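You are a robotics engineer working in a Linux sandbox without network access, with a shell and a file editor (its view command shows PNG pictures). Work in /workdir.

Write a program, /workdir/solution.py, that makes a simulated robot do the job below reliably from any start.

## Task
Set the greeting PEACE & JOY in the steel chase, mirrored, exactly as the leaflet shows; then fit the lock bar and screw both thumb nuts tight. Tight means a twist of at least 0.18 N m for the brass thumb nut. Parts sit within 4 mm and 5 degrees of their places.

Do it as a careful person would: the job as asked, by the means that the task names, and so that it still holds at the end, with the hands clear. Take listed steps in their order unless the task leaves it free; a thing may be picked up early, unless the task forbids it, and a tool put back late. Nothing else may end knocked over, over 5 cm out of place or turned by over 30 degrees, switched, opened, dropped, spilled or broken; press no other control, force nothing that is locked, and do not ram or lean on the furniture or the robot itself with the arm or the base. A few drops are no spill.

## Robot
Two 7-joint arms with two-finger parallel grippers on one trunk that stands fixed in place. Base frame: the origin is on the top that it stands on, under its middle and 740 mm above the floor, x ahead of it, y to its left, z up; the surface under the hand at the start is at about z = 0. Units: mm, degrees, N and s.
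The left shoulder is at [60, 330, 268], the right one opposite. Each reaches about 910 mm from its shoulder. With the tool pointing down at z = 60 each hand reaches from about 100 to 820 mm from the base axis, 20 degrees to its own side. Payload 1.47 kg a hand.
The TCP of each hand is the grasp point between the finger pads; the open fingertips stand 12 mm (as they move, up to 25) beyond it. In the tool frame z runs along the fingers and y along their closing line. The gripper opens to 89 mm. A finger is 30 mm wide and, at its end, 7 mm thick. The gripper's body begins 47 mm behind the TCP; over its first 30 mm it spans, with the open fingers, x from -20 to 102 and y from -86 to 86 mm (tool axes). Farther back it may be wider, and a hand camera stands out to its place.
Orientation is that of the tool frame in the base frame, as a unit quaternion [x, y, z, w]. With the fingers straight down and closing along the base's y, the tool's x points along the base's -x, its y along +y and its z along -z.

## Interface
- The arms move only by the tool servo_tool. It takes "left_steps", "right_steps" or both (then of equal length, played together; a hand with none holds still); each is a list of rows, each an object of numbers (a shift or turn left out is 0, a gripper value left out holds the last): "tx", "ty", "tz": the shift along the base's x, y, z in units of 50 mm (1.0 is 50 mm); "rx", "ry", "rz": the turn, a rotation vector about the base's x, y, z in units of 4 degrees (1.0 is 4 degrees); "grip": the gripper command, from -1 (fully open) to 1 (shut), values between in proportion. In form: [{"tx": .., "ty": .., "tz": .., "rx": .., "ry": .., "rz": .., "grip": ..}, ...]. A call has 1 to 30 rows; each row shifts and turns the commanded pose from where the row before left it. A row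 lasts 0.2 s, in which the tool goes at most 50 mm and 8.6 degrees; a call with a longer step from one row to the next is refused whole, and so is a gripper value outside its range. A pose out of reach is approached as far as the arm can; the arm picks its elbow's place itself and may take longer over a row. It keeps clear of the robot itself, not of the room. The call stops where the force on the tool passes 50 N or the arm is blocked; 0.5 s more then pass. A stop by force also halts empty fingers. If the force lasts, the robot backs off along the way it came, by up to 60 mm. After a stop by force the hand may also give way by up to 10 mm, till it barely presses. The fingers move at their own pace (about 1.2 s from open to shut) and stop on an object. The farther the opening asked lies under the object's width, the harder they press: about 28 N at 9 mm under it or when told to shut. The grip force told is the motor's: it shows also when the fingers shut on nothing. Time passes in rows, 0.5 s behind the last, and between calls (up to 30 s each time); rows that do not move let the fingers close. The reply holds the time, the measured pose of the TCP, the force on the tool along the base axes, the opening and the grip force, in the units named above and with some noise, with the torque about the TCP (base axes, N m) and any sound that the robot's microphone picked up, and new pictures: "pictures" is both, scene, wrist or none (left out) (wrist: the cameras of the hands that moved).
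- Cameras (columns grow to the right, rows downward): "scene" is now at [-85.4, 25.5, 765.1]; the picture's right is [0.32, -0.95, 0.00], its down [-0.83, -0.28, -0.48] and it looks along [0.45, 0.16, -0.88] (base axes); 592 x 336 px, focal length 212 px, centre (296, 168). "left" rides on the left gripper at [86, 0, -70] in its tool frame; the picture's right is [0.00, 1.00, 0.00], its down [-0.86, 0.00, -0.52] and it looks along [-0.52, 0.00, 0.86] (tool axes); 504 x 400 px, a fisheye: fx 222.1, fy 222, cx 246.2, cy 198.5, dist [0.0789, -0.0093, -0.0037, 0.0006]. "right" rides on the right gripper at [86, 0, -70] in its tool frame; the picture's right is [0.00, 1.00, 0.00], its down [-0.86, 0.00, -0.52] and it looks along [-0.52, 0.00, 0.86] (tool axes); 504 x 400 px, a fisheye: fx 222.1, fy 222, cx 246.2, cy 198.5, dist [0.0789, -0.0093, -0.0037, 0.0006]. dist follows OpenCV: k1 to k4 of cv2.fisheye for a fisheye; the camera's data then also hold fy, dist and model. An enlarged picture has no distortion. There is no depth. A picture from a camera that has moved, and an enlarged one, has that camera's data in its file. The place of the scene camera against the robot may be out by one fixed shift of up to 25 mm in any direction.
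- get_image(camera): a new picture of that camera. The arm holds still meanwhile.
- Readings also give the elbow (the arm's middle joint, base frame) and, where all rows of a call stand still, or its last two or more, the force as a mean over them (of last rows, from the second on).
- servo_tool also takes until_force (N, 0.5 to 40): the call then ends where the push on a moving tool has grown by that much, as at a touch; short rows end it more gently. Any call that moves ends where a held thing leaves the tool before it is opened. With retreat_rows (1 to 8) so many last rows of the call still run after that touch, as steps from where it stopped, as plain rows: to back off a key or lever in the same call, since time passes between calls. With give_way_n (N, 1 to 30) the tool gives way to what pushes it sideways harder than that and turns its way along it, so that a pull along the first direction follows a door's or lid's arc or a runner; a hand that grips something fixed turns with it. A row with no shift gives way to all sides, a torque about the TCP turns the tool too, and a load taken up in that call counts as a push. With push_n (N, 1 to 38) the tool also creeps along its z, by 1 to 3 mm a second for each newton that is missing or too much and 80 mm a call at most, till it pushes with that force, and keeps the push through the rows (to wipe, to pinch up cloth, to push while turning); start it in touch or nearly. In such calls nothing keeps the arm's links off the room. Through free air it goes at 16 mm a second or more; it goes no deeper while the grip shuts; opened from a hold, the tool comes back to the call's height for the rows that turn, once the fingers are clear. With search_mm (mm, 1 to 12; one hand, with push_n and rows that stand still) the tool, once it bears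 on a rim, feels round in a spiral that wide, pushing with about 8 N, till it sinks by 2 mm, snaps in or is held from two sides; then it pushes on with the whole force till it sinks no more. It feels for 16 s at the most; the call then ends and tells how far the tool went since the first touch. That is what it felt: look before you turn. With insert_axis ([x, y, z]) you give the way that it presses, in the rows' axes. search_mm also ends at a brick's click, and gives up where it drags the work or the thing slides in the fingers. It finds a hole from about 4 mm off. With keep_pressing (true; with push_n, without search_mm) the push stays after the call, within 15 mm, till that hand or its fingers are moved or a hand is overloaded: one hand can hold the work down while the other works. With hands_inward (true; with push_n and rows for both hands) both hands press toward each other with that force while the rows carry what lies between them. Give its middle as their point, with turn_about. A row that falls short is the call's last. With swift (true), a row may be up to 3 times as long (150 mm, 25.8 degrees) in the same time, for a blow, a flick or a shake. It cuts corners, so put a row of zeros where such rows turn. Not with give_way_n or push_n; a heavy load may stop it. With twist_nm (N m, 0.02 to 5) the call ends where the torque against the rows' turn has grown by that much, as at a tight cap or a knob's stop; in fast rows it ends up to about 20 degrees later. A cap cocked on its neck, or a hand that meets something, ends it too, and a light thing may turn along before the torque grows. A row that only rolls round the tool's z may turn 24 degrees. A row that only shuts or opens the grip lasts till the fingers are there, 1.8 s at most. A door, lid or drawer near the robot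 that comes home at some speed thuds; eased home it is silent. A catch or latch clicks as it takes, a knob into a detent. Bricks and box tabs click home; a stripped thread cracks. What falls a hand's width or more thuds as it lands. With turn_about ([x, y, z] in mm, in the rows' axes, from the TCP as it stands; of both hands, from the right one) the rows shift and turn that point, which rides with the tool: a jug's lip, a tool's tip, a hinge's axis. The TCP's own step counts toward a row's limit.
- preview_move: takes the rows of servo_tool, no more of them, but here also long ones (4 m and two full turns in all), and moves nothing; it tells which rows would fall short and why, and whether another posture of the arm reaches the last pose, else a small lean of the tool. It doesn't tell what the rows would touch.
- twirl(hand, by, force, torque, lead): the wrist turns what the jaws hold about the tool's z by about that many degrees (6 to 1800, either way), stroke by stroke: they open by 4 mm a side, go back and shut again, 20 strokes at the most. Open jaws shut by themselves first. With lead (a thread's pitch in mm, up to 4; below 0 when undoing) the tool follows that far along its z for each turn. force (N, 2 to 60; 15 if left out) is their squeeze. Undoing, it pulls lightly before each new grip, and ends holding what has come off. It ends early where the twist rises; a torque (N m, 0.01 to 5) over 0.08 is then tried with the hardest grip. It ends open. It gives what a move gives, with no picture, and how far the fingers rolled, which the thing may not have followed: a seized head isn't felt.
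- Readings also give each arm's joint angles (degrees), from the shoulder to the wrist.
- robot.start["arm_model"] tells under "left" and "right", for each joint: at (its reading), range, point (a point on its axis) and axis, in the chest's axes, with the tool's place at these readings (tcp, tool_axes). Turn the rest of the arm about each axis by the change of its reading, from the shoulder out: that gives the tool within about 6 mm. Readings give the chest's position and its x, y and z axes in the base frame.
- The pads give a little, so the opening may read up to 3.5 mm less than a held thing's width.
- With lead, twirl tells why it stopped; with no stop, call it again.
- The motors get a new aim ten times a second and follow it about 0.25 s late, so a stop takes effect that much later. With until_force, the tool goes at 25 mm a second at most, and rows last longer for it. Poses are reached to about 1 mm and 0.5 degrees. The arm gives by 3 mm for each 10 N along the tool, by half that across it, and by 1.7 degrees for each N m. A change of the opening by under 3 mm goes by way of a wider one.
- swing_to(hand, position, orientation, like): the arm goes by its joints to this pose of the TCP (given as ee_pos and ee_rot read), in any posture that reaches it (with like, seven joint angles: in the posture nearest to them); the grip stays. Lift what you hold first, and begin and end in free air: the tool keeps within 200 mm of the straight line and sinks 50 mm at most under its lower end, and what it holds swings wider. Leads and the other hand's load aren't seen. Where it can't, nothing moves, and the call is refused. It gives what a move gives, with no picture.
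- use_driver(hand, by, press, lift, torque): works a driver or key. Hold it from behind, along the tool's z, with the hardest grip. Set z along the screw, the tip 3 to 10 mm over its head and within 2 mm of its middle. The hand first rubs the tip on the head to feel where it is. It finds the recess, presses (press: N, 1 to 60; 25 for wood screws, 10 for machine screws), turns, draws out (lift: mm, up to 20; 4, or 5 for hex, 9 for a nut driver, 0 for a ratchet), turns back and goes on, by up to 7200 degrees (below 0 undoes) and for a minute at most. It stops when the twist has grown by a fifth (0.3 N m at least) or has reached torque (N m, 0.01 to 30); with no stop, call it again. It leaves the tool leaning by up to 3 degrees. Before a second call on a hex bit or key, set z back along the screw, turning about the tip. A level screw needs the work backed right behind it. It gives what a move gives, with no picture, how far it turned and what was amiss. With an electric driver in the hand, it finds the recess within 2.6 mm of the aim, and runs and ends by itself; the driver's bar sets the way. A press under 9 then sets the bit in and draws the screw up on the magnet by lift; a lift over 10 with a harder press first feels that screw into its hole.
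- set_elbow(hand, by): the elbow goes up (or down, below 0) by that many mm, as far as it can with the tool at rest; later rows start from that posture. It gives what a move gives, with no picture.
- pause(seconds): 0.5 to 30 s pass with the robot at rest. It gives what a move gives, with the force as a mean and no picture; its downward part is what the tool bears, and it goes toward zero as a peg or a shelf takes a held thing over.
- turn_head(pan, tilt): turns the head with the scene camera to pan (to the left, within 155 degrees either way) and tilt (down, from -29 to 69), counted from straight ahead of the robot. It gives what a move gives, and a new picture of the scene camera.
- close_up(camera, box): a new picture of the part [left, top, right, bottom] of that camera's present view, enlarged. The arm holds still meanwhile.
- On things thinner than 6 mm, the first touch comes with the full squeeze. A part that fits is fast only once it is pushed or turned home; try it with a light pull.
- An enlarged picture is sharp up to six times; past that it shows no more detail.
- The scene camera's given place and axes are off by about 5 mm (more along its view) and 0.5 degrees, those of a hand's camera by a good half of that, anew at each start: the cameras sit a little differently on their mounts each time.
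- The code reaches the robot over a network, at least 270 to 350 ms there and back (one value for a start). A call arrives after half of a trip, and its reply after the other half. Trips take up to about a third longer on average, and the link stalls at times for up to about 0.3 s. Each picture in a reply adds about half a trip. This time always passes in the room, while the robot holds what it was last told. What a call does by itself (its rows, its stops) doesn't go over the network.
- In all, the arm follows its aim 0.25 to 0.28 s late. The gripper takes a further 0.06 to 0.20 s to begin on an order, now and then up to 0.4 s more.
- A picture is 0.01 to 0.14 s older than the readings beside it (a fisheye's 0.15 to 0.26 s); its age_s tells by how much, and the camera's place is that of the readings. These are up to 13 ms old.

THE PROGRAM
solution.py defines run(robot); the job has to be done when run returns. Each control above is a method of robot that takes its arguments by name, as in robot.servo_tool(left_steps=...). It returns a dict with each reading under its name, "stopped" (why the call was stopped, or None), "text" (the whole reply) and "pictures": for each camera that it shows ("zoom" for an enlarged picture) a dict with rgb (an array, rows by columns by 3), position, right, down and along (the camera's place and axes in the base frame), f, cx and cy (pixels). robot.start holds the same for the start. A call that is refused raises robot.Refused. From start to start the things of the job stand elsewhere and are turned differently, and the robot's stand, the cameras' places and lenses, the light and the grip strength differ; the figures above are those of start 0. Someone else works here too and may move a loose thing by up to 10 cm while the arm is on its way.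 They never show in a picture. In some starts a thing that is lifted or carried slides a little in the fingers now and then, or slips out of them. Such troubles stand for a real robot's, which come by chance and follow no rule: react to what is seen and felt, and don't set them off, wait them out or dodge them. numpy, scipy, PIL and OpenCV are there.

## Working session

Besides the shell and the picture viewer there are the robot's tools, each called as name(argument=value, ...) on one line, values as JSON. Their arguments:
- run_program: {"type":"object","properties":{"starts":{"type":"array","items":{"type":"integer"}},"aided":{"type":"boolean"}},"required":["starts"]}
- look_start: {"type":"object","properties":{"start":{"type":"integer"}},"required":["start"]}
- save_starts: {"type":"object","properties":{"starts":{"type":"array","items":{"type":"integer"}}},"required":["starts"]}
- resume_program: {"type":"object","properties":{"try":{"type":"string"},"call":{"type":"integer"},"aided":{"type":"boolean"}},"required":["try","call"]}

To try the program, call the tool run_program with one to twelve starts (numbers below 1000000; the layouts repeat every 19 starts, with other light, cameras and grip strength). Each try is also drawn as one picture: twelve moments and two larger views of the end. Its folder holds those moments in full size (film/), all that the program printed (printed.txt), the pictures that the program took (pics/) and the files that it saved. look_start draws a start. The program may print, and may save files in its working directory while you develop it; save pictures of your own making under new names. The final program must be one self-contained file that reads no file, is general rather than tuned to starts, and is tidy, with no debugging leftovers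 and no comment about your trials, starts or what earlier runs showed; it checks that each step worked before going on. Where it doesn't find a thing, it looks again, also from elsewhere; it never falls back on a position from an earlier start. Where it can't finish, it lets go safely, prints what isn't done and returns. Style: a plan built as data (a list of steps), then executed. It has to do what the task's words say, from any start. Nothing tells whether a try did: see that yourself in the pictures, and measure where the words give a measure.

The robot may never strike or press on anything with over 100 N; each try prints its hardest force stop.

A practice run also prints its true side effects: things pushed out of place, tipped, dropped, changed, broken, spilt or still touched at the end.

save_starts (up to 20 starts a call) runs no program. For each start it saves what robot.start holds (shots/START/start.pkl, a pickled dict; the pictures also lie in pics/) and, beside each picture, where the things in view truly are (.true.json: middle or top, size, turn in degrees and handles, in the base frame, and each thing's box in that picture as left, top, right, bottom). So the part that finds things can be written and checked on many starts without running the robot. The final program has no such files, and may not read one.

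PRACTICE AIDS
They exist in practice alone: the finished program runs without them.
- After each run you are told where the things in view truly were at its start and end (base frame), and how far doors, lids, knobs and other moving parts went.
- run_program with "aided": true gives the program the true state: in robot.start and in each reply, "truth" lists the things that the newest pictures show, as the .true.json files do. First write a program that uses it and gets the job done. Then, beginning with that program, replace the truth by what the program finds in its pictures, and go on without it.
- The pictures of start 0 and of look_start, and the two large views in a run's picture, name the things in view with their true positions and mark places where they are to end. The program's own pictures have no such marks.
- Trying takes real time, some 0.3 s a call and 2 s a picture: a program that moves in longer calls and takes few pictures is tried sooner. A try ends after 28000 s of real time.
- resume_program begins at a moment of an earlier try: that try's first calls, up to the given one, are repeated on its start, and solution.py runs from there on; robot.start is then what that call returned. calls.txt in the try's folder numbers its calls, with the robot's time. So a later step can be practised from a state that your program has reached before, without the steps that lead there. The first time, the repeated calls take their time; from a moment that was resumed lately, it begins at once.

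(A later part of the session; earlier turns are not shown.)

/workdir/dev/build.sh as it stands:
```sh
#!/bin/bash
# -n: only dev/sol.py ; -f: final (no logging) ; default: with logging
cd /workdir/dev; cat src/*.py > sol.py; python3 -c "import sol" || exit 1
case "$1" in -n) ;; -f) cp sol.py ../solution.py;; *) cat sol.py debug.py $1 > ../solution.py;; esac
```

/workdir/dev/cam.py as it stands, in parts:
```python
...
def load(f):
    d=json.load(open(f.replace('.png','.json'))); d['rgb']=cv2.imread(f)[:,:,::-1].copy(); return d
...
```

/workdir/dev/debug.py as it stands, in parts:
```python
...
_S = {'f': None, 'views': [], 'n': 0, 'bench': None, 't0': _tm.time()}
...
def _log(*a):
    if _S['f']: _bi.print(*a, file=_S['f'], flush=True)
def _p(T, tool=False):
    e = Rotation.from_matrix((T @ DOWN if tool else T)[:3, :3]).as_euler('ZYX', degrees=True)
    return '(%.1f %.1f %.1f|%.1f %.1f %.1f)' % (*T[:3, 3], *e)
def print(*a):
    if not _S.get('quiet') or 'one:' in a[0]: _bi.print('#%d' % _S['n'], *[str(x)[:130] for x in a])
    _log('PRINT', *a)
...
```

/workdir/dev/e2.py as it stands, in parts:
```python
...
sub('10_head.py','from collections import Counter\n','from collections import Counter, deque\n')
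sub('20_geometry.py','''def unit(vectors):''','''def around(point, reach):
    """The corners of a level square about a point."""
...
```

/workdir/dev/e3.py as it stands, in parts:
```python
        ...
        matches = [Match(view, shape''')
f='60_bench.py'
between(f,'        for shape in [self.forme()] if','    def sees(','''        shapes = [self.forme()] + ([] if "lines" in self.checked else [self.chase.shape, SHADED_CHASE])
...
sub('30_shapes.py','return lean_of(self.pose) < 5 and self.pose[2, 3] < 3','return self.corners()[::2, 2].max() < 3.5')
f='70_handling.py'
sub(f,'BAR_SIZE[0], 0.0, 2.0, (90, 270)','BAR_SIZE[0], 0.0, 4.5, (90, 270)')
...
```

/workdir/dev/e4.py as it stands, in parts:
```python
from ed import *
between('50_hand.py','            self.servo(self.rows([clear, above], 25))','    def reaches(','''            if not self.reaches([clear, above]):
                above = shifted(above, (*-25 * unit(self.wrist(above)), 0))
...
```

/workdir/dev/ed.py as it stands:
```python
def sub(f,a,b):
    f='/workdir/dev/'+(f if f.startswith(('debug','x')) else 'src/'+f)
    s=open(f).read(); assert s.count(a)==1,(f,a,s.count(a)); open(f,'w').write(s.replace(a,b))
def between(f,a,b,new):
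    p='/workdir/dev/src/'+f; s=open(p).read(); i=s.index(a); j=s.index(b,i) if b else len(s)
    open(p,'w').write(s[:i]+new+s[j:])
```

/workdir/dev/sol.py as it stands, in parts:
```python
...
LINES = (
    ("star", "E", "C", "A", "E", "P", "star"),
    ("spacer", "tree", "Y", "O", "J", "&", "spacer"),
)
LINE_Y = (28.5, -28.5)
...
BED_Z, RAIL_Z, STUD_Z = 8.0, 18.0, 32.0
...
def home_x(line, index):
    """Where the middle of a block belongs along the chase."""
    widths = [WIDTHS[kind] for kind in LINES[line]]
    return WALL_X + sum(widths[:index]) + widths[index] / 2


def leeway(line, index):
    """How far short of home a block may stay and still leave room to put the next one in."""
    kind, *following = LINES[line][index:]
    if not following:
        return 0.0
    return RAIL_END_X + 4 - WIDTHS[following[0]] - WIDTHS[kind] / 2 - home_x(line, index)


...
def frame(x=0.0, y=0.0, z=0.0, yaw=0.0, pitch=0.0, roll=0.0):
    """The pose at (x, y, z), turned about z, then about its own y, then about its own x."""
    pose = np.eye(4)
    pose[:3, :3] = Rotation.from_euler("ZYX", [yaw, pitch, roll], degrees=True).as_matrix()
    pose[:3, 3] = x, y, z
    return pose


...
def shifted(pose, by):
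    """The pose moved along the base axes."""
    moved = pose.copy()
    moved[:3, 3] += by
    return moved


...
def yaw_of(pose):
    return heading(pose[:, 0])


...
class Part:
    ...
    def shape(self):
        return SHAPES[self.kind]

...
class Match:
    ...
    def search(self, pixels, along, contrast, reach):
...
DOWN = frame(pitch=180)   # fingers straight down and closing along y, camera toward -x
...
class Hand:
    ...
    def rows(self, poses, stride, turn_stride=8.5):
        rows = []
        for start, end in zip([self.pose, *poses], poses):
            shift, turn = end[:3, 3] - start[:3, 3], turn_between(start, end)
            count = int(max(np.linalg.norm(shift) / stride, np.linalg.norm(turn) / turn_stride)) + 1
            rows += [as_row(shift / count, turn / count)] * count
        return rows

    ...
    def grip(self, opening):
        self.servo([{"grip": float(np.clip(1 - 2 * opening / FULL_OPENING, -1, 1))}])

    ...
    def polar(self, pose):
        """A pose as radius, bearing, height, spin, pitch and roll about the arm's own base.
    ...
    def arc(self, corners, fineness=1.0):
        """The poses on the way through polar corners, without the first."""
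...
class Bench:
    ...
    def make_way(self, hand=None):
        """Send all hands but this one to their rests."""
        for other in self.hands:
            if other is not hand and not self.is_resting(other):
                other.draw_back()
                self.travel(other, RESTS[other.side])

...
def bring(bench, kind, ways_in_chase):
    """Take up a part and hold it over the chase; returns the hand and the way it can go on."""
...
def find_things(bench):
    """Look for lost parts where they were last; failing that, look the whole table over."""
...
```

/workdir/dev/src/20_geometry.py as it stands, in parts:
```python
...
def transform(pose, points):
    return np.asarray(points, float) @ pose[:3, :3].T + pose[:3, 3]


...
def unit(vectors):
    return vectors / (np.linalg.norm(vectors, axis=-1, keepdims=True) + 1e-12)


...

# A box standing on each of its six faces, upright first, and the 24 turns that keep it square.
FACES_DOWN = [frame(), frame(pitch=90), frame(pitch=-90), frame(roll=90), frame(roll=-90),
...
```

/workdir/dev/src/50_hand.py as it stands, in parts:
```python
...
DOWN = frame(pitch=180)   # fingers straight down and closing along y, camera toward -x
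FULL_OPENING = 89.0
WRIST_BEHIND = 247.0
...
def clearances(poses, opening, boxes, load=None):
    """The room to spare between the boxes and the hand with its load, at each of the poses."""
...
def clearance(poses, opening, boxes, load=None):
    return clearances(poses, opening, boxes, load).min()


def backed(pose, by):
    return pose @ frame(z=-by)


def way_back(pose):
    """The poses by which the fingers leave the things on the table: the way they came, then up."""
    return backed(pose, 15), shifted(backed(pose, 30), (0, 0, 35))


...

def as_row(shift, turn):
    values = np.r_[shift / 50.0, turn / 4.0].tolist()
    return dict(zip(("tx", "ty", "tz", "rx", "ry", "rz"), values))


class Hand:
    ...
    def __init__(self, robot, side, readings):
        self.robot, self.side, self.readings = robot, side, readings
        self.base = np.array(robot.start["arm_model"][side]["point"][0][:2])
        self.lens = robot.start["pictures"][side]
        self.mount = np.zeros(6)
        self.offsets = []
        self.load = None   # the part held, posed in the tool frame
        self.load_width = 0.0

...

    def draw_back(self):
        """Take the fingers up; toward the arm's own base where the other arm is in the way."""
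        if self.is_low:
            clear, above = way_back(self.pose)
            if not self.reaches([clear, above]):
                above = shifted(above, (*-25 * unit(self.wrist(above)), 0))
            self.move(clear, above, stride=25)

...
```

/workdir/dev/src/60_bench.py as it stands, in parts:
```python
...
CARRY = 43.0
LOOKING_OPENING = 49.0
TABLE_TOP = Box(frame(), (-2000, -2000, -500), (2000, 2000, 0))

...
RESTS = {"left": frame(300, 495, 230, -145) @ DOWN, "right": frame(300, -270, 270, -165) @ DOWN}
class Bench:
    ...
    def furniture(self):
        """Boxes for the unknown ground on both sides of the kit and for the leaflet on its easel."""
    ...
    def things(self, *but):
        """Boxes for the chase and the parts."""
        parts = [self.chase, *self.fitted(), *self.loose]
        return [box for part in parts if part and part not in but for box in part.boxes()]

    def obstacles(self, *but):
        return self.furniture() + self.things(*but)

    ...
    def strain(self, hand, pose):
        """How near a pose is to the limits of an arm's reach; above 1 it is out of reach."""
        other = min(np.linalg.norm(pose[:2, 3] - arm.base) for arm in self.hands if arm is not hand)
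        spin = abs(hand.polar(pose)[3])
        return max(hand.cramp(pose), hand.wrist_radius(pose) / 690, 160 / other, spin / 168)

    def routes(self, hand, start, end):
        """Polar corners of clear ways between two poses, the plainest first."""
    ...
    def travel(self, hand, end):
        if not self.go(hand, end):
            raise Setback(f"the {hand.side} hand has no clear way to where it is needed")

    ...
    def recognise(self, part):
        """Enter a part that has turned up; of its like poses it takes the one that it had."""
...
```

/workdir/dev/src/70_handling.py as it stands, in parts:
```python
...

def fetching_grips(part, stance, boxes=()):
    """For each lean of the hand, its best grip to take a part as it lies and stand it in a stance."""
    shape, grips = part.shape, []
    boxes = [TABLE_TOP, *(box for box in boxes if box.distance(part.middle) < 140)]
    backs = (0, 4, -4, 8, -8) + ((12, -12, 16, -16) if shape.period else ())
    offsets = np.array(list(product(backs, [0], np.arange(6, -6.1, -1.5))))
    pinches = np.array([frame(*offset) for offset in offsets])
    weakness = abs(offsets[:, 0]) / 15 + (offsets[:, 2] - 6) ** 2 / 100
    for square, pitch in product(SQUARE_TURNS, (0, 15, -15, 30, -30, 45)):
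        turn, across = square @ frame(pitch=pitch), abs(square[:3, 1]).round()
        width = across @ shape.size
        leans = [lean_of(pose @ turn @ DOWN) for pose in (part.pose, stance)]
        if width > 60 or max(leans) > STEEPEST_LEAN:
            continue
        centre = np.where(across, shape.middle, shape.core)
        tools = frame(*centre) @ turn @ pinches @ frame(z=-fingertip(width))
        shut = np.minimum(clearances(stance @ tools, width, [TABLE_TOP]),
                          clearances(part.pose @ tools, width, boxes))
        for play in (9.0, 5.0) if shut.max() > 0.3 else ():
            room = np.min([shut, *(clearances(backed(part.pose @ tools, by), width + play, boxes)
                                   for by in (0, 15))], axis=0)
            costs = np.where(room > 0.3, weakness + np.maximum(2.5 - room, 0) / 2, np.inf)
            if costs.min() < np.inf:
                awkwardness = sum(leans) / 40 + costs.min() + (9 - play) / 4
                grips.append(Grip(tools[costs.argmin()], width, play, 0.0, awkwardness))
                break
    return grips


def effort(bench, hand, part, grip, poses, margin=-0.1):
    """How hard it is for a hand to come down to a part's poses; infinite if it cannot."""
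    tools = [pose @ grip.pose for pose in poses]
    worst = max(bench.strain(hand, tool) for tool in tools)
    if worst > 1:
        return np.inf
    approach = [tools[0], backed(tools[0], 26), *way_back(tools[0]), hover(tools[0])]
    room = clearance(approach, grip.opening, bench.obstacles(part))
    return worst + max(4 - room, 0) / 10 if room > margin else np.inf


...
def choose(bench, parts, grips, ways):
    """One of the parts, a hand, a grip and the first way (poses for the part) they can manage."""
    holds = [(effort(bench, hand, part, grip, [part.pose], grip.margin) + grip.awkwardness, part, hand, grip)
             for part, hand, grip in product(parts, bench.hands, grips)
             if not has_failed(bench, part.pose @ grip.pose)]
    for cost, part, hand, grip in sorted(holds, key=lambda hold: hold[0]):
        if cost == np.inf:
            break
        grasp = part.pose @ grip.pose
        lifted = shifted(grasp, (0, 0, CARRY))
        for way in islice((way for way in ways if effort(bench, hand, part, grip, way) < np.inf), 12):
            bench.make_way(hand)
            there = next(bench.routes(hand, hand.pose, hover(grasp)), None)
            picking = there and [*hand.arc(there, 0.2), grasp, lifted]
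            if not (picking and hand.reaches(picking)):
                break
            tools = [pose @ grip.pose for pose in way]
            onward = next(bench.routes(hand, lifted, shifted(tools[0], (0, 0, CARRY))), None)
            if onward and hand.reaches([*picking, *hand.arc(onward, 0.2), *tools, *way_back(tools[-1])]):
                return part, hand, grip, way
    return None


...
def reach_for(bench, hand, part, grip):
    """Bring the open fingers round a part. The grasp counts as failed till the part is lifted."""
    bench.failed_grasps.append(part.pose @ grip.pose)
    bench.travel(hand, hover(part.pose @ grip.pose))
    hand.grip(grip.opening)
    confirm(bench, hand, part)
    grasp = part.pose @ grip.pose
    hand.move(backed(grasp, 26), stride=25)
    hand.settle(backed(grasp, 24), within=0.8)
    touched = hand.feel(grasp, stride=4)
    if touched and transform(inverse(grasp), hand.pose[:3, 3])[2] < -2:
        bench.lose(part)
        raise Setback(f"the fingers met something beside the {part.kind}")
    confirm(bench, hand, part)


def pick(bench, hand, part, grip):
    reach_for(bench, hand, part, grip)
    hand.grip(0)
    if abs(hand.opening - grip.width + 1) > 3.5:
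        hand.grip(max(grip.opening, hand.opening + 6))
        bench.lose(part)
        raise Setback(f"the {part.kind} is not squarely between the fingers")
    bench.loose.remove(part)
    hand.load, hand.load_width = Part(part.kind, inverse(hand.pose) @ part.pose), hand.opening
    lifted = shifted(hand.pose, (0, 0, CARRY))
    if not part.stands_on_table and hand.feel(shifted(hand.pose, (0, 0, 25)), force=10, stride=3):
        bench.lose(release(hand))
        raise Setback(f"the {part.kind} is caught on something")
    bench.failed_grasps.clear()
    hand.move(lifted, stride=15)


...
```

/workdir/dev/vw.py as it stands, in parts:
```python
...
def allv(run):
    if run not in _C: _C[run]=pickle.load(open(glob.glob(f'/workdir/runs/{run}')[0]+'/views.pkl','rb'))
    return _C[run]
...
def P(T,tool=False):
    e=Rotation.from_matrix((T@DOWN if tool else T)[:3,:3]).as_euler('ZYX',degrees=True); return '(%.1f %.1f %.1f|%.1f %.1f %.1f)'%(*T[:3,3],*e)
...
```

View /workdir/dev/a.png

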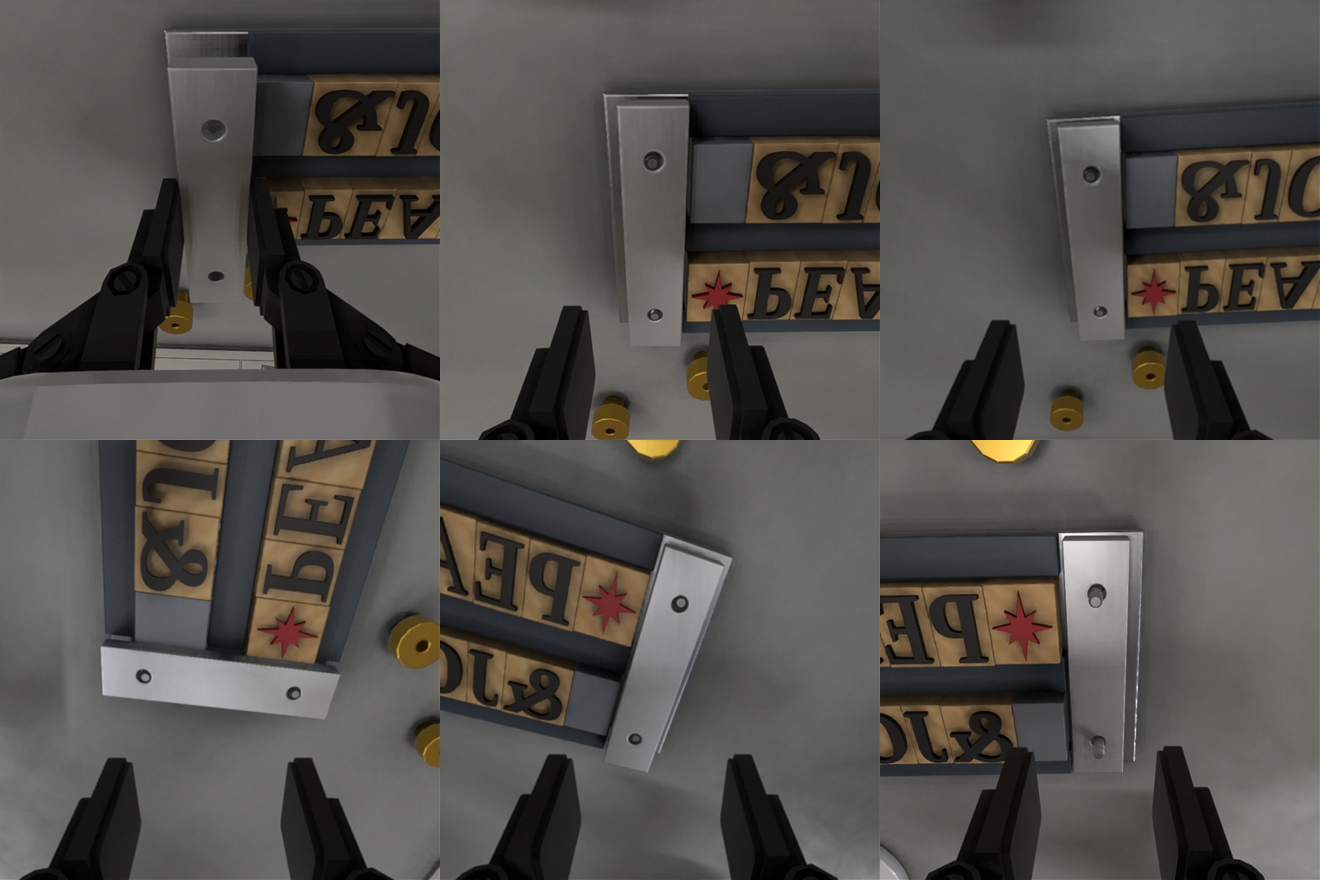

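```bash
cd /workdir/dev; cat > x4.py <<'EOF'
import re
def run(robot):
    bench=Bench(robot); hand=bench.hands[1]
    bench.make_way(hand)
    res={}
    def probe(d,s,lean,z=8):
        def at(r): return frame(*hand.base,z,d)@frame(r,s,0)@(frame(pitch=lean) if lean>0 else frame(yaw=180,pitch=lean))@DOWN@frame(z=-24)
        a,b=at(220),at(0)
        poses=[*hand.arc([hand.polar(hand.pose),hand.polar(shifted(a,(0,0,100)))],.2),a,b]
        t=robot.preview_move(left_steps=hand.rows(poses,np.inf,np.inf))['text']
        m=re.search(r'fall short: row ([\d, ]+) \(row \d+: (.*?); short by ([\d.]+)',t)
        if not m: return 'ok'
        return ('%s'%m[3][:-2] if 'body' in m[2] else m[2].split()[-1][:4]+m[3][:-2])+('*' if ',' in m[1] else '')
    for opening,lean,z in ((45,45,8),(89,45,8),(45,-45,8),(45,45,60)):
        hand.grip(opening); _bi.print('opening',opening,'lean',lean,'z',z)
        for d in (-40,0,30,60,90) if (opening,lean,z)==(45,45,8) else (0,90):
            _bi.print(d,[probe(d,s,lean,z) for s in (-120,-100,-80,-60,-40,-20,0,20,40,60,80,100,120)])
EOF
./build.sh x4.py
```

```text
(no output)
```

run_program(starts=[17], aided=true)

```text
start 17: the program ran to its end; ended at 71 s after 151 calls; force stops 0; side effects: none; picture: runs/017_start17/film.png
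truly, at the start (base frame, mm): steel type chase middle [288.0, 255.0, 16.0], turned -83.0 degrees; red star type middle [139.0, 4.0, 12.0], turned -113.0 degrees; letter e type middle [148.0, 463.0, 12.0], turned -106.0 degrees; letter c type middle [462.0, 73.0, 12.0], turned -83.0 degrees; letter a type middle [361.0, 541.0, 12.0], turned -89.0 degrees; letter e type middle [324.0, -28.0, 12.0], turned -102.0 degrees; letter p type middle [271.0, 446.0, 12.0], turned -109.0 degrees; red star type middle [422.0, 563.0, 12.0], turned -56.0 degrees; grey spacer middle [388.0, 454.0, 10.0], turned -114.0 degrees; green tree type middle [386.0, -21.0, 12.0], turned -56.0 degrees; letter y type middle [129.0, 400.0, 12.0], turned -98.0 degrees; letter o type middle [131.0, 206.0, 12.0], turned -134.0 degrees; letter j type middle [297.0, 519.0, 12.0], turned -90.0 degrees; ampersand type middle [287.0, 71.0, 12.0], turned -94.0 degrees; grey spacer middle [350.0, 92.0, 10.0], turned -81.0 degrees; alloy lock bar middle [417.0, 317.0, 6.0], turned -15.0 degrees
truly, at the end (base frame, mm): steel type chase middle [288.0, 255.0, 16.0], turned -83.0 degrees; red star type middle [139.0, 4.0, 12.0], turned -113.0 degrees; letter e type middle [148.0, 463.0, 12.0], turned -106.0 degrees; letter c type middle [462.0, 73.0, 12.0], turned -83.0 degrees; letter a type middle [361.0, 541.0, 12.0], turned -89.0 degrees; letter e type middle [324.0, -28.0, 12.0], turned -102.0 degrees; letter p type middle [271.0, 446.0, 12.0], turned -109.0 degrees; red star type middle [422.0, 563.0, 12.0], turned -56.0 degrees; grey spacer middle [388.0, 454.0, 10.0], turned -114.0 degrees; green tree type middle [386.0, -21.0, 12.0], turned -56.0 degrees; letter y type middle [129.0, 400.0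, 12.0], turned -98.0 degrees; letter o type middle [131.0, 206.0, 12.0], turned -134.0 degrees; letter j type middle [297.0, 519.0, 12.0], turned -90.0 degrees; ampersand type middle [287.0, 71.0, 12.0], turned -94.0 degrees; grey spacer middle [350.0, 92.0, 10.0], turned -81.0 degrees; alloy lock bar middle [417.0, 317.0, 6.0], turned -15.0 degrees
opening 45 lean 45 z 8
-40 ['ok', '22', '40', '63', '73', '77', '75', '78', '79', '75', '66', '42', '24']
0 ['18', '33', '56', '73', '80', '81', '78', '81', '79', '73', '58', '32', '18']
30 ['23', '39', '63', '74', '78', '78', '78', '79', '76', '66', '44', '25', 'ok']
60 ['22', '45', '63', '71', '73', '77', '75', '77', 'shou85', '55', '42', '29', 'ok']
90 ['15', '39', '55', '63', '69', '70', '70', '68', 'shou86', '62', '58', '48', '22']
opening 89 lean 45 z 8
0 ['31', '59', '74', '81', '81', '77', '78', '79', '81', '81', '74', '60', '30']
90 ['41', '56', '63', '64', '69', '70', '70', '68', 'shou86', '62', '64', '59', '48']
opening 45 lean -45 z 8
0 ['18', '33', '59', '75', '82', '83', '79', '83', '82', '75', '59', '33', '18']
90 ['15', '39', '57', '64', '65', '62', '65', '64', '62', '62', '58', '47', '22']
opening 45 lean 45 z 60
0 ['ok', '37', '70', '87', '93', '95', '91', '95', '94', '88', '71', '37', '8']
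90 ['10', '51', '69', '77', '78', '75', '78', 'shou81*', 'shou89*', '76', '71', '59', '32']
```

View /workdir/runs/016_start0/film.png

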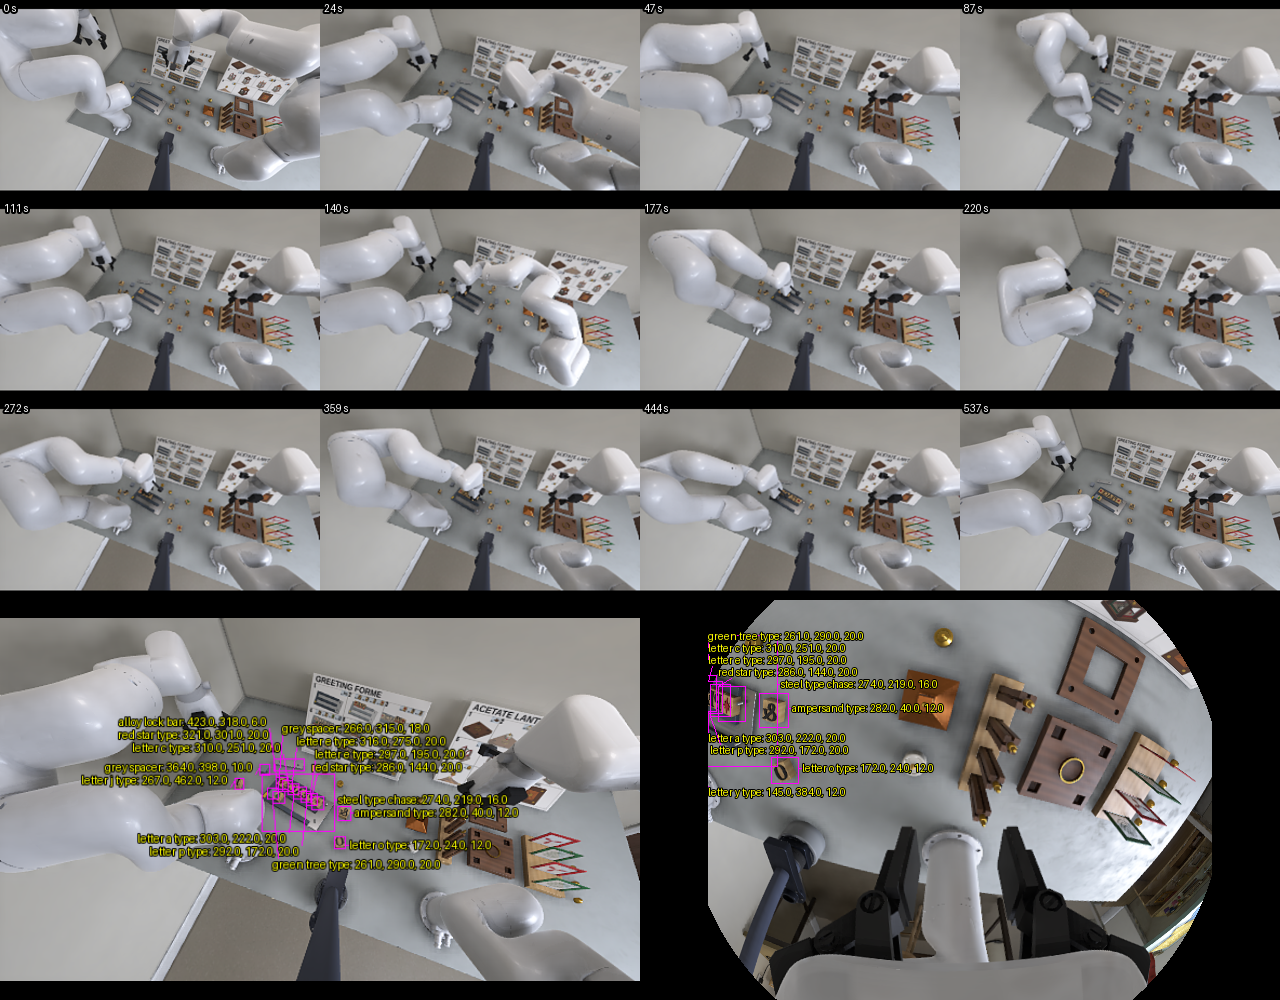

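```bash
cd /workdir/dev; cat src/45_search.py | sed -n '1,246p'
```

```text
# ---------------------------------------------------------------------------------------------
# Vision: finding things in a plan view of the table
# ---------------------------------------------------------------------------------------------

CELL = 1.5

# The share of a shape's edges that must be seen where a pose puts them: for a thing that is
# expected there, and for one that has fallen.
AGREED, CONVINCING = 0.45, 0.6


class Plan:
    """Views merged on a level plane; rows run along the base's x and columns along its y."""

    def __init__(self, views, area, height, cell, feature):
        (x_low, y_low), (x_high, y_high) = area
        grid = np.meshgrid(np.arange(x_low, x_high, cell), np.arange(y_low, y_high, cell),
                           [height], indexing="ij")
        self.points, self.cell = np.concatenate(grid, axis=2), cell
        total, weight = 0.0, 1e-9
        for view in views:
            sight = self.points - view.camera()[:3, 3]
            shown = view.shows(self.points, view.fingers).astype(np.uint8)
            shown = cv2.erode(shown, np.ones((5, 5), np.uint8))
            trust = (shown * unit(sight)[..., 2] ** 12)[..., None]
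            blur = 0.4 * cell * view.focal / abs(sight[0, 0, 2])
            total = total + trust * feature(view.colours(view.project(self.points), blur), view)
            weight = weight + trust
        self.image = (total / weight).astype(np.float32)
        self.seen = weight[..., 0] > 1e-6

    def correlate(self, template):
        pad = len(template) // 2
        padded = np.pad(self.image, ((pad, pad), (pad, pad), (0, 0)))
        return cv2.matchTemplate(padded, template, cv2.TM_CCORR)

    def peaks(self, score, least, spacing, most):
        """The cells of the highest scores, at least spacing apart."""
        score, cells = score.copy(), []
        while len(cells) < most and score.max() > least:
            cell = np.unravel_index(score.argmax(), score.shape)
            score[np.linalg.norm(self.points - self.points[cell], axis=2) < spacing] = -np.inf
            cells.append(cell)
        return cells


def slopes_of(colours):
    """The change of log colour from cell to cell along x and along y."""
    image = cv2.GaussianBlur(np.log(colours + 12), (0, 0), 0.6)
    return cv2.Sobel(image, -1, 0, 1) / 8, cv2.Sobel(image, -1, 1, 0) / 8


def edge_feature(colours, view):
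    """Edges as vectors of twice their direction, so that either polarity counts alike."""
    dx, dy = slopes_of(colours)
    doubled = np.dstack([(dx * dx - dy * dy).mean(2), (2 * dx * dy).mean(2)])
    return doubled / (np.linalg.norm(doubled, axis=2, keepdims=True) + 0.02 ** 2)


def rise_feature(colours, view):
    """Edges as vectors toward their brighter side."""
    rise = np.dstack([slope.mean(2) for slope in slopes_of(colours)])
    return rise / (np.linalg.norm(rise, axis=2, keepdims=True) + 0.03)


def lightness(colours):
    """A lightness in which every glyph, black, red or green, is dark on its wood."""
    return np.minimum(0.8 * colours[..., 0], colours[..., 1])


def ink_feature(colours, view):
    """Lightness, and warmth against the grey table."""
    colours = view.balanced(colours)
    return np.dstack([lightness(colours), (colours[..., 0] - colours[..., 2]) / colours.sum(axis=2)])


def outline_template(shape, yaw, cell):
    """The edge_feature of a shape's top face, scaled so that a perfect match scores one."""
    top = shape.edges[abs(shape.edges[:, 2] - shape.face) < 0.7]
    turn = frame(yaw=yaw)
    half = int(np.hypot(*shape.size[:2]) / 2 / cell) + 2
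    cells = np.round(transform(turn, top[:, :3])[:, :2] / cell).astype(int) + half
    x, y, _ = transform(turn, top[:, 3:6]).T
    template = np.zeros((2 * half + 1, 2 * half + 1, 2), np.float32)
    np.add.at(template, tuple(cells.T), np.c_[y * y - x * x, -2 * x * y] / len(top))
    return template


def find_by_outline(views, kind, area, least, allowed=True):
    """Upright things of one kind whose outline scores at least so much, the best first."""
    shape = SHAPES[kind]
    cell = 2 * CELL if kind == "chase" else CELL
    plan = Plan(views, area, shape.face, cell, edge_feature)
    yaws = np.arange(0, shape.period or 1, np.degrees(2.5 * cell / np.hypot(*shape.size[:2])))
    scores = np.array([plan.correlate(outline_template(shape, yaw, cell)) for yaw in yaws])
    for row, column in plan.peaks(scores.max(0) * allowed, least, 22, 6):
        x, y, _ = plan.points[row, column]
        pose = frame(x, y, 0, yaws[scores[:, row, column].argmax()])
        pose, agreement = fit(views, shape, pose, reaches=(2 * cell, 2, 1.2, 1.2))
        if agreement > AGREED or kind == "chase":
            yield Part(kind, pose)


@lru_cache(maxsize=None)
def glyph_templates(cell, half):
    """Every glyph at every tenth degree: labels, patterns of zero mean and unit length, masks."""
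    labels, patterns, masks, fine, size = [], [], [], 6, 2 * half + 1

    def drawn(outlines, yaw):
        canvas = np.zeros((size * fine, size * fine), np.float32)
        turned = [np.array(line) @ frame(yaw=yaw)[:2, :2].T for line in outlines]
        corners = [np.round(line[:, ::-1] * fine / cell + (size * fine - 1) / 2) for line in turned]
        cv2.fillPoly(canvas, [line.astype(np.int32) for line in corners], 1.0)
        canvas = cv2.GaussianBlur(canvas, (0, 0), 0.5 * fine)
        return cv2.resize(canvas, (size, size), interpolation=cv2.INTER_AREA).ravel()

    for kind in GLYPHS:
        x, y = WIDTHS[kind] / 2, BLOCK_LENGTH / 2
        for yaw in range(0, SHAPES[kind].period, 10):
            mask = drawn([rectangle(-x, -y, x, y)], yaw) > 0.8
            pattern = -drawn(glyph_outlines(kind), yaw)
            labels.append((kind, yaw))
            patterns.append(unit((pattern - pattern[mask].mean()) * mask))
            masks.append(mask)
    return labels, np.array(patterns, np.float32), np.array(masks, np.float32)


def face_sightings(views, kind, pose, hiders=()):
    """For each view of a type block's face: its colours, where they should be ink, and its slant."""
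    x, y = np.meshgrid(np.arange(1, WIDTHS[kind] - 0.9, 0.5) - WIDTHS[kind] / 2,
                       np.arange(1, BLOCK_LENGTH - 0.9, 0.5) - BLOCK_LENGTH / 2)
    points = transform(pose, np.dstack([x, y, np.full_like(x, BLOCK_HEIGHT)]))
    for view in views:
        shown = view.shows(points, [*view.fingers, *hiders])
        sight = unit(transform(inverse(pose), view.camera()[:3, 3]) - (0, 0, BLOCK_HEIGHT))
        if shown.mean() > 0.5 and sight[2] > 0.1:
            ink = np.zeros(x.shape, np.float32)
            for height in np.linspace(0, GLYPH_TOP - BLOCK_HEIGHT, 7):
                origin = (x[0, 0], y[0, 0]) + height * sight[:2] / sight[2]
                corners = [np.round((line - origin) * 16).astype(np.int32) for line in glyph_outlines(kind)]
                cv2.fillPoly(ink, corners, 1.0, shift=3)
            colours = view.balanced(view.colours(view.project(points)))
            yield colours[shown], cv2.GaussianBlur(ink, (0, 0), 1.0)[shown], sight[2] * shown.mean()


def likeness(views, kind, pose):
    """The correlation of what the views show on a type block's face with its glyph."""
    total, weight = 0.0, 1e-9
    for colours, ink, slant in face_sightings(views, kind, pose):
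        shade = -lightness(colours)
        total += slant ** 8 * unit(shade - shade.mean()) @ unit(ink - ink.mean())
        weight += slant ** 8
    return float(total / weight)


def inking(views, kind, pose, hiders):
    """By how many square millimetres ink outweighs bare wood where a pose puts a glyph."""
    total = 0.0
    for colours, ink, slant in face_sightings(views, kind, pose, hiders):
        wooden = -np.diff(colours).max(axis=1) > 0.03 * colours.sum(axis=1)
        total += slant * ink @ np.where(wooden, -0.25, 0.25)
    return total


def find_type(views, plan, allowed):
    """The type blocks that stand face up in a plan of ink_feature."""
    half = 17
    labels, patterns, masks = glyph_templates(plan.cell, half)
    windows = np.lib.stride_tricks.sliding_window_view(
        np.pad(plan.image[..., 0], half), (2 * half + 1, 2 * half + 1))

    def scores(rows, columns):
        patches = windows[rows, columns].reshape(len(rows), -1)
        spread = patches ** 2 @ masks.T - (patches @ masks.T) ** 2 / masks.sum(1)
        return patches @ patterns.T / np.sqrt(np.maximum(spread, 0) + 0.5)

    best = np.zeros(allowed.shape, np.float32)
    cells = np.argwhere(allowed)
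    for first in range(0, len(cells), 4000):
        rows, columns = cells[first:first + 4000].T
        best[rows, columns] = scores(rows, columns).max(1)
    blocks = []
    for row, column in plan.peaks(best, 0.6, 10, 40):
        kind, yaw = labels[scores([row], [column]).argmax()]
        pose = frame(*plan.points[row, column, :2], 0, yaw)
        if all(apart(pose, block.pose) > 18 for block in blocks):
            pose, agreement = fit(views, SHAPES[kind], pose)
            if agreement > AGREED and likeness(views, kind, pose) > 0.55:
                blocks.append(Part(kind, pose))
    return blocks


def bore_shade(views, nut):
    """How light the middle of a nut's head is against the ring round it; a knob has no bore."""
    rings = np.array([np.c_[circle(radius), np.full(16, NUT_SIZE[2] - 1)] for radius in (1, 7)])
    points = transform(nut.pose, rings)
    shades = [view.colours(view.project(points))[..., 0] for view in views
              if view.shows(points, view.fingers).all()]
    return min((bore.mean() / np.percentile(ring, 20) for bore, ring in shades), default=1.0)


def find_parts(views, area, taken):
    """The kit's parts that stand upright on the table within an area, outside the boxes taken."""
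    plan = Plan(views, area, SHAPES["E"].face, CELL, ink_feature)
    warmth = cv2.blur(plan.image[..., 1], (13, 13))
    wooden = cv2.blur((plan.image[..., 1] > 0.1).astype(np.float32), (21, 21)) > 0.2
    feet = plan.points * (1, 1, 0) + (0, 0, 7)

    def free(parts):
        boxes = [*taken, *(box for part in parts for box in part.boxes())]
        return np.all([plan.seen, *(box.distance(feet) > 6 for box in boxes)], axis=0)

    parts = list(find_by_outline(views, "bar", area, 0.75, free([])))
    brass = find_by_outline(views, "nut", area, 0.75, free(parts) & (warmth > 0.2))
    parts += [nut for nut in brass if bore_shade(views, nut) < 0.75]
    parts += find_type(views, plan, free(parts) & wooden)
    parts += find_by_outline(views, "spacer", area, 0.58, free(parts) & (warmth < 0.02))
    return parts


def find_warm_spots(views, area, taken):
    """Where something of the colour of wood or brass lies outside the boxes taken."""
    plan = Plan(views, area, 12.0, 2 * CELL, ink_feature)
    warm = cv2.blur((plan.image[..., 1] > 0.1).astype(np.float32), (7, 7))
    free = np.all([plan.seen, *(box.distance(plan.points) > 12 for box in taken)], axis=0)
    return [plan.points[cell] for cell in plan.peaks(warm * free, 0.5, 50, 3)]


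def find_leaflet(views, area):
    """The pose of the middle of the leaflet's foot, x pointing behind it; None if not seen."""
    cell = 4.0
    plan = Plan(views, area, 0.0, cell, rise_feature)
    half = int(LEAFLET_WIDTH / 2 / cell) + 1
    foot = np.outer(np.arange(1 - half, half), (0, 1, 0))
    best, pose = 0.35, None
    for yaw in np.arange(-30, 30.1, 1.0):
        turn = frame(yaw=yaw)
        template = np.zeros((2 * half + 1, 2 * half + 1, 2), np.float32)
        cells = np.round(transform(turn, foot)[:, :2]).astype(int) + half
        np.add.at(template, tuple(cells.T), turn[:2, 0] / len(foot))
        score = plan.correlate(template)
        for peak in plan.peaks(score, best, 1, 1):
            best, pose = score[peak], frame(*plan.points[peak], yaw)
    return pose
```

```bash
cd /workdir/dev; cat > e1.py <<'EOF'
from ed import *
sub('20_geometry.py', """# A box standing on each""", '''class Post:
    """The room round an arm's foot that the robot keeps its hands out of; it widens upward."""

    def __init__(self, axis):
        self.axis = axis

    def distance(self, points):
        radius = np.interp(points[..., 2], (15, 60), (70, 86))
        return np.linalg.norm(points[..., :2] - self.axis, axis=-1) - radius


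# A box standing on each''')
between('50_hand.py', 'def way_back(pose):', 'def as_row', '')
sub('50_hand.py', """        self.lens = robot""", """        self.post = Post(self.base)
        self.lens = robot""")
sub('50_hand.py', """    def draw_back(self):""", '''    def raised(self, pose, by):
        """A pose so much higher, and as much farther out as keeps the hand off its own arm."""
        pose = shifted(pose, (0, 0, by))
        lack = max(5 - clearance([pose], LOOKING_OPENING, [self.post]), 0)
        return shifted(pose, (*lack * unit(pose[:2, 3] - self.base), 0))

    def hover(self, grasp):
        """The pose from which the hand takes a last look before it comes down to a grasp."""
        return self.raised(backed(grasp, 30), 60)

    def way_back(self, pose):
        """The poses by which the fingers leave things on the table: the way they came, then up."""
        return backed(pose, 15), self.raised(backed(pose, 30), 35)

    def draw_back(self):''')
sub('50_hand.py', "= way_back(self.pose)", "= self.way_back(self.pose)")
sub('50_hand.py', "FULL_OPENING = 89.0", "FULL_OPENING, LOOKING_OPENING = 89.0, 49.0")
sub('60_bench.py', "LOOKING_OPENING = 49.0\n", "")
sub('60_bench.py', "return self.furniture() + self.things(*but)", "return [*self.furniture(), *(hand.post for hand in self.hands), *self.things(*but)]")
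sub('70_handling.py', "*way_back(tools[0]), hover(tools[0])]", "*hand.way_back(tools[0]), hand.hover(tools[0])]")
sub('70_handling.py', "hand.pose, hover(grasp))", "hand.pose, hand.hover(grasp))")
sub('70_handling.py', "bench.travel(hand, hover(", "bench.travel(hand, hand.hover(")
sub('70_handling.py', "*way_back(tools[-1])", "*hand.way_back(tools[-1])")
sub('70_handling.py', "lifted = shifted(grasp, (0, 0, CARRY))", "lifted = hand.raised(grasp, CARRY)")
sub('70_handling.py', "lifted = shifted(hand.pose, (0, 0, CARRY))", "lifted = hand.raised(hand.pose, CARRY)")
sub('70_handling.py', "picking = there and [*hand.arc(there, 0.2), grasp, lifted]", "picking = there and [*hand.arc(there, 0.2), backed(grasp, 26), grasp, lifted]")
# engagement
sub('70_handling.py', """        shut = np.minimum(clearances(stance @ tools, width, [TABLE_TOP]),
                          clearances(part.pose @ tools, width, boxes))
""", """        shut = np.minimum(clearances(stance @ tools, width, [TABLE_TOP]),
                          clearances(part.pose @ tools, width, boxes))
        shut[pad_areas(shape, frame(*centre) @ turn @ pinches) < 45] = -np.inf
""")
sub('70_handling.py', """def fetching_grips(""", '''def pad_areas(shape, fingertips):
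    """How many square millimetres of a pad lie on a shape, for each pose of the fingertips."""
    patches = list(product(np.arange(-13.5, 14, 3), [0], np.arange(-0.75, -9, -1.5)))
    points = np.array([transform(pose, patches) for pose in fingertips])
    return 4.5 * np.any([solid.distance(points) < 0 for solid in shape.solids], axis=0).sum(axis=1)


def fetching_grips(''')
EOF
python3 e1.py; ./build.sh -n; ls ../shots | head -30; cat > mock.py <<'EOF'
from vw import *
import cam, time
class R:
    class Refused(Exception): pass
    def __init__(s,n): s.start=pickle.load(open(f'/workdir/shots/{n}/start.pkl','rb'))
    def preview_move(s,**k): return dict(text='ok')
def bench_at(run,n=None):
    d=[d for d in allv(run) if n is None or d['n']<=n][-1]
    b=Bench(R(int(run.split('start')[1])%19)); b.chase=Part('chase',d['chase'])
    for h in b.hands:
        T=RESTS[h.side]; h.readings[h.side+'_ee_pos']=T[:3,3]; h.readings[h.side+'_ee_rot']=Rotation.from_matrix(T[:3,:3]).as_quat(); h.readings[h.side+'_gripper_width']=45
    for k,p in d['fitted']+d['loose']: b.recognise(Part(k,p))
    return b
class Got(Exception): pass
def _pick(bench,hand,part,grip): raise Got(hand,part,grip)
sol.pick=_pick
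EOF
cat > t.py <<'EOF'
from mock import *
for run in ('016_start17','016_start0'):
    b=bench_at(run); print(b.span)
    part=[p for p in b.loose if p.kind=='Y'][0]
    for g in fetching_grips(part,frame(),b.obstacles(part)):
        T=part.pose@g.pose
        for h in b.hands:
            if b.strain(h,T)<1.05:
                there=next(b.routes(h,h.pose,h.hover(T)),None)
                print(h.side,P(T,True),'strain %.2f spin %.0f'%(b.strain(h,T),h.polar(T)[3]),'eff %.2f awk %.2f'%(effort(b,h,part,g,[part.pose],g.margin),g.awkwardness),g.play,there is not None, P(h.raised(T,43),True))
EOF
python3 t.py
```

```text
0
1
10
11
12
13
14
15
16
17
18
19
2
3
4
5
6
7
8
9
(-130.0, np.float64(649.2902430290543))
left (152.3 396.8 28.2|-7.2 60.0 -0.0) strain 0.82 spin 137 eff 1.14 awk 6.23 5.0 True (168.0 408.1 71.2|-7.2 60.0 -0.0)
left (131.9 422.7 28.0|82.8 60.0 0.0) strain 0.89 spin -149 eff inf awk 4.66 9.0 True (139.9 433.1 71.0|82.8 60.0 0.0)
left (131.2 416.8 31.8|-97.2 -30.0 0.0) strain 0.90 spin 32 eff 1.06 awk 2.68 9.0 True (141.2 429.1 74.8|-97.2 -30.0 0.0)
(-130.0, 625.0)
left (158.2 386.8 40.4|-173.3 -45.0 0.0) strain 0.73 spin -23 eff 1.01 awk 5.16 9.0 True (169.8 393.5 83.4|-173.3 -45.0 0.0)
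left (161.1 387.1 28.7|6.7 60.0 -0.0) strain 0.94 spin 157 eff 0.94 awk 3.79 9.0 True (170.8 392.6 71.7|6.7 60.0 -0.0)
left (153.1 386.2 32.3|-173.3 -30.0 0.0) strain 0.90 spin -24 eff 0.90 awk 2.02 9.0 True (166.9 394.5 75.3|-173.3 -30.0 0.0)
```

```bash
cd /workdir/dev; cat > x4.py <<'EOF'
class Got(Exception): pass
def pick(bench,hand,part,grip): raise Got(hand,part,grip)
_S['cap']=3000
def _run(robot):
    bench=Bench(robot); _S['bench']=bench
    find_things(bench); bench.make_way()
    rng=np.random.default_rng(int(bench.chase.pose[0,3]))
    line1=list(LINES[0])+['spacer','tree']
    for k in line1: bench.loose.remove([p for p in bench.loose if p.kind==k][0])
    part=[p for p in bench.loose if p.kind=='Y'][0]
    home,spare=home_x(1,2),leeway(1,2)
    ways=[[frame(home+x,LINE_Y[1],BED_Z+.5) for x in (stop+3.5,stop)] for stop in np.linspace(0,spare,7)]
    n=ok=0; bad=[]
    while n<130:
        if n<90:
            r,az=rng.uniform(92,200),rng.uniform(-85,85); x,y=60+r*np.cos(np.radians(az)),330+r*np.sin(np.radians(az))
        else: x,y=rng.uniform(60,560),rng.uniform(bench.span[0]+50,bench.span[1]-75)
        part.pose=frame(x,y,0,rng.uniform(-140,-40) if rng.random()<.7 else rng.uniform(-180,180))
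        if min(b.distance(part.middle) for b in bench.things(part)+bench.furniture())<32: continue
        n+=1; _log('CASE',_p(part.pose)); n0=_S['n']
        try: bring(bench,'Y',ways)
        except Got as g:
            h,_,gr=g.args; ok+=1; _log('GOT',h.side,_p(part.pose@gr.pose,True),_S['n']-n0)
        except Setback as e: bad.append('(%d %d|%d r%d)'%(x,y,yaw_of(part.pose),np.hypot(x-60,y-330))); _log('BAD')
    _bi.print(ok,'of',n,bench.span,' '.join(bad))
EOF
./build.sh x4.py
```

```text
(no output)
```

run_program(starts=[17,0], aided=true)

```text
start 17: the program ran to its end; ended at 289 s after 331 calls; force stops 0; side effects: none; picture: runs/018_start17/film.png
truly, at the start (base frame, mm): steel type chase middle [288.0, 255.0, 16.0], turned -83.0 degrees; red star type middle [139.0, 4.0, 12.0], turned -113.0 degrees; letter e type middle [148.0, 463.0, 12.0], turned -106.0 degrees; letter c type middle [462.0, 73.0, 12.0], turned -83.0 degrees; letter a type middle [361.0, 541.0, 12.0], turned -89.0 degrees; letter e type middle [324.0, -28.0, 12.0], turned -102.0 degrees; letter p type middle [271.0, 446.0, 12.0], turned -109.0 degrees; red star type middle [422.0, 563.0, 12.0], turned -56.0 degrees; grey spacer middle [388.0, 454.0, 10.0], turned -114.0 degrees; green tree type middle [386.0, -21.0, 12.0], turned -56.0 degrees; letter y type middle [129.0, 400.0, 12.0], turned -98.0 degrees; letter o type middle [131.0, 206.0, 12.0], turned -134.0 degrees; letter j type middle [297.0, 519.0, 12.0], turned -90.0 degrees; ampersand type middle [287.0, 71.0, 12.0], turned -94.0 degrees; grey spacer middle [350.0, 92.0, 10.0], turned -81.0 degrees; alloy lock bar middle [417.0, 317.0, 6.0], turned -15.0 degrees
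truly, at the end (base frame, mm): steel type chase middle [288.0, 255.0, 16.0], turned -83.0 degrees; red star type middle [139.0, 4.0, 12.0], turned -113.0 degrees; letter e type middle [148.0, 463.0, 12.0], turned -106.0 degrees; letter c type middle [462.0, 73.0, 12.0], turned -83.0 degrees; letter a type middle [361.0, 541.0, 12.0], turned -89.0 degrees; letter e type middle [324.0, -28.0, 12.0], turned -102.0 degrees; letter p type middle [271.0, 446.0, 12.0], turned -109.0 degrees; red star type middle [422.0, 563.0, 12.0], turned -56.0 degrees; grey spacer middle [388.0, 454.0, 10.0], turned -114.0 degrees; green tree type middle [386.0, -21.0, 12.0], turned -56.0 degrees; letter y type middle [129.0, 400.0, 12.0], turned -98.0 degrees; letter o type middle [131.0, 206.0, 12.0], turned -134.0 degrees; letter j type middle [297.0, 519.0, 12.0], turned -90.0 degrees; ampersand type middle [287.0, 71.0, 12.0], turned -94.0 degrees; grey spacer middle [350.0, 92.0, 10.0], turned -81.0 degrees; alloy lock bar middle [417.0, 317.0, 6.0], turned -15.0 degrees
123 of 130 (-130.0, np.float64(692.9010155518155)) (152 301|87 r96) (150 306|-63 r93) (123 263|-92 r92) (122 291|-55 r73) (114 354|-55 r59) (114 380|-102 r74) (152 343|174 r93)

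start 0: the program ran to its end; ended at 316 s after 384 calls; force stops 0; side effects: none; picture: runs/018_start0/film.png
truly, at the start (base frame, mm): steel type chase middle [274.0, 219.0, 16.0], turned -103.0 degrees; red star type middle [145.0, -51.0, 12.0], turned -89.0 degrees; letter e type middle [201.0, 441.0, 12.0], turned -65.0 degrees; letter c type middle [443.0, 72.0, 12.0], turned -87.0 degrees; letter a type middle [345.0, 487.0, 12.0], turned -87.0 degrees; letter e type middle [266.0, -80.0, 12.0], turned -91.0 degrees; letter p type middle [279.0, 410.0, 12.0], turned -136.0 degrees; red star type middle [539.0, 364.0, 12.0], turned -92.0 degrees; grey spacer middle [364.0, 398.0, 10.0], turned -91.0 degrees; green tree type middle [358.0, -60.0, 12.0], turned -52.0 degrees; letter y type middle [145.0, 384.0, 12.0], turned -84.0 degrees; letter o type middle [172.0, 24.0, 12.0], turned -65.0 degrees; letter j type middle [267.0, 462.0, 12.0], turned -82.0 degrees; ampersand type middle [282.0, 40.0, 12.0], turned -96.0 degrees; grey spacer middle [339.0, 19.0, 10.0], turned -76.0 degrees; alloy lock bar middle [423.0, 318.0, 6.0], turned 7.0 degrees
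truly, at the end (base frame, mm): steel type chase middle [274.0, 219.0, 16.0], turned -103.0 degrees; red star type middle [145.0, -51.0, 12.0], turned -89.0 degrees; letter e type middle [201.0, 441.0, 12.0], turned -65.0 degrees; letter c type middle [443.0, 72.0, 12.0], turned -87.0 degrees; letter a type middle [345.0, 487.0, 12.0], turned -87.0 degrees; letter e type middle [266.0, -80.0, 12.0], turned -91.0 degrees; letter p type middle [279.0, 410.0, 12.0], turned -136.0 degrees; red star type middle [539.0, 364.0, 12.0], turned -92.0 degrees; grey spacer middle [364.0, 398.0, 10.0], turned -91.0 degrees; green tree type middle [358.0, -60.0, 12.0], turned -52.0 degrees; letter y type middle [145.0, 384.0, 12.0], turned -84.0 degrees; letter o type middle [172.0, 24.0, 12.0], turned -65.0 degrees; letter j type middle [267.0, 462.0, 12.0], turned -82.0 degrees; ampersand type middle [282.0, 40.0, 12.0], turned -96.0 degrees; grey spacer middle [339.0, 19.0, 10.0], turned -76.0 degrees; alloy lock bar middle [423.0, 318.0, 6.0], turned 7.0 degrees
117 of 130 (np.float64(-158.9717088513827), 625.0) (81 486|-47 r158) (77 422|-134 r94) (131 271|-87 r92) (73 450|-101 r121) (153 326|56 r93) (75 488|-48 r159) (87 465|-135 r138) (90 313|-111 r34) (161 334|151 r101) (74 364|-71 r37) (109 323|-60 r49) (114 427|-117 r112) (61 -19|-91 r349)
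```

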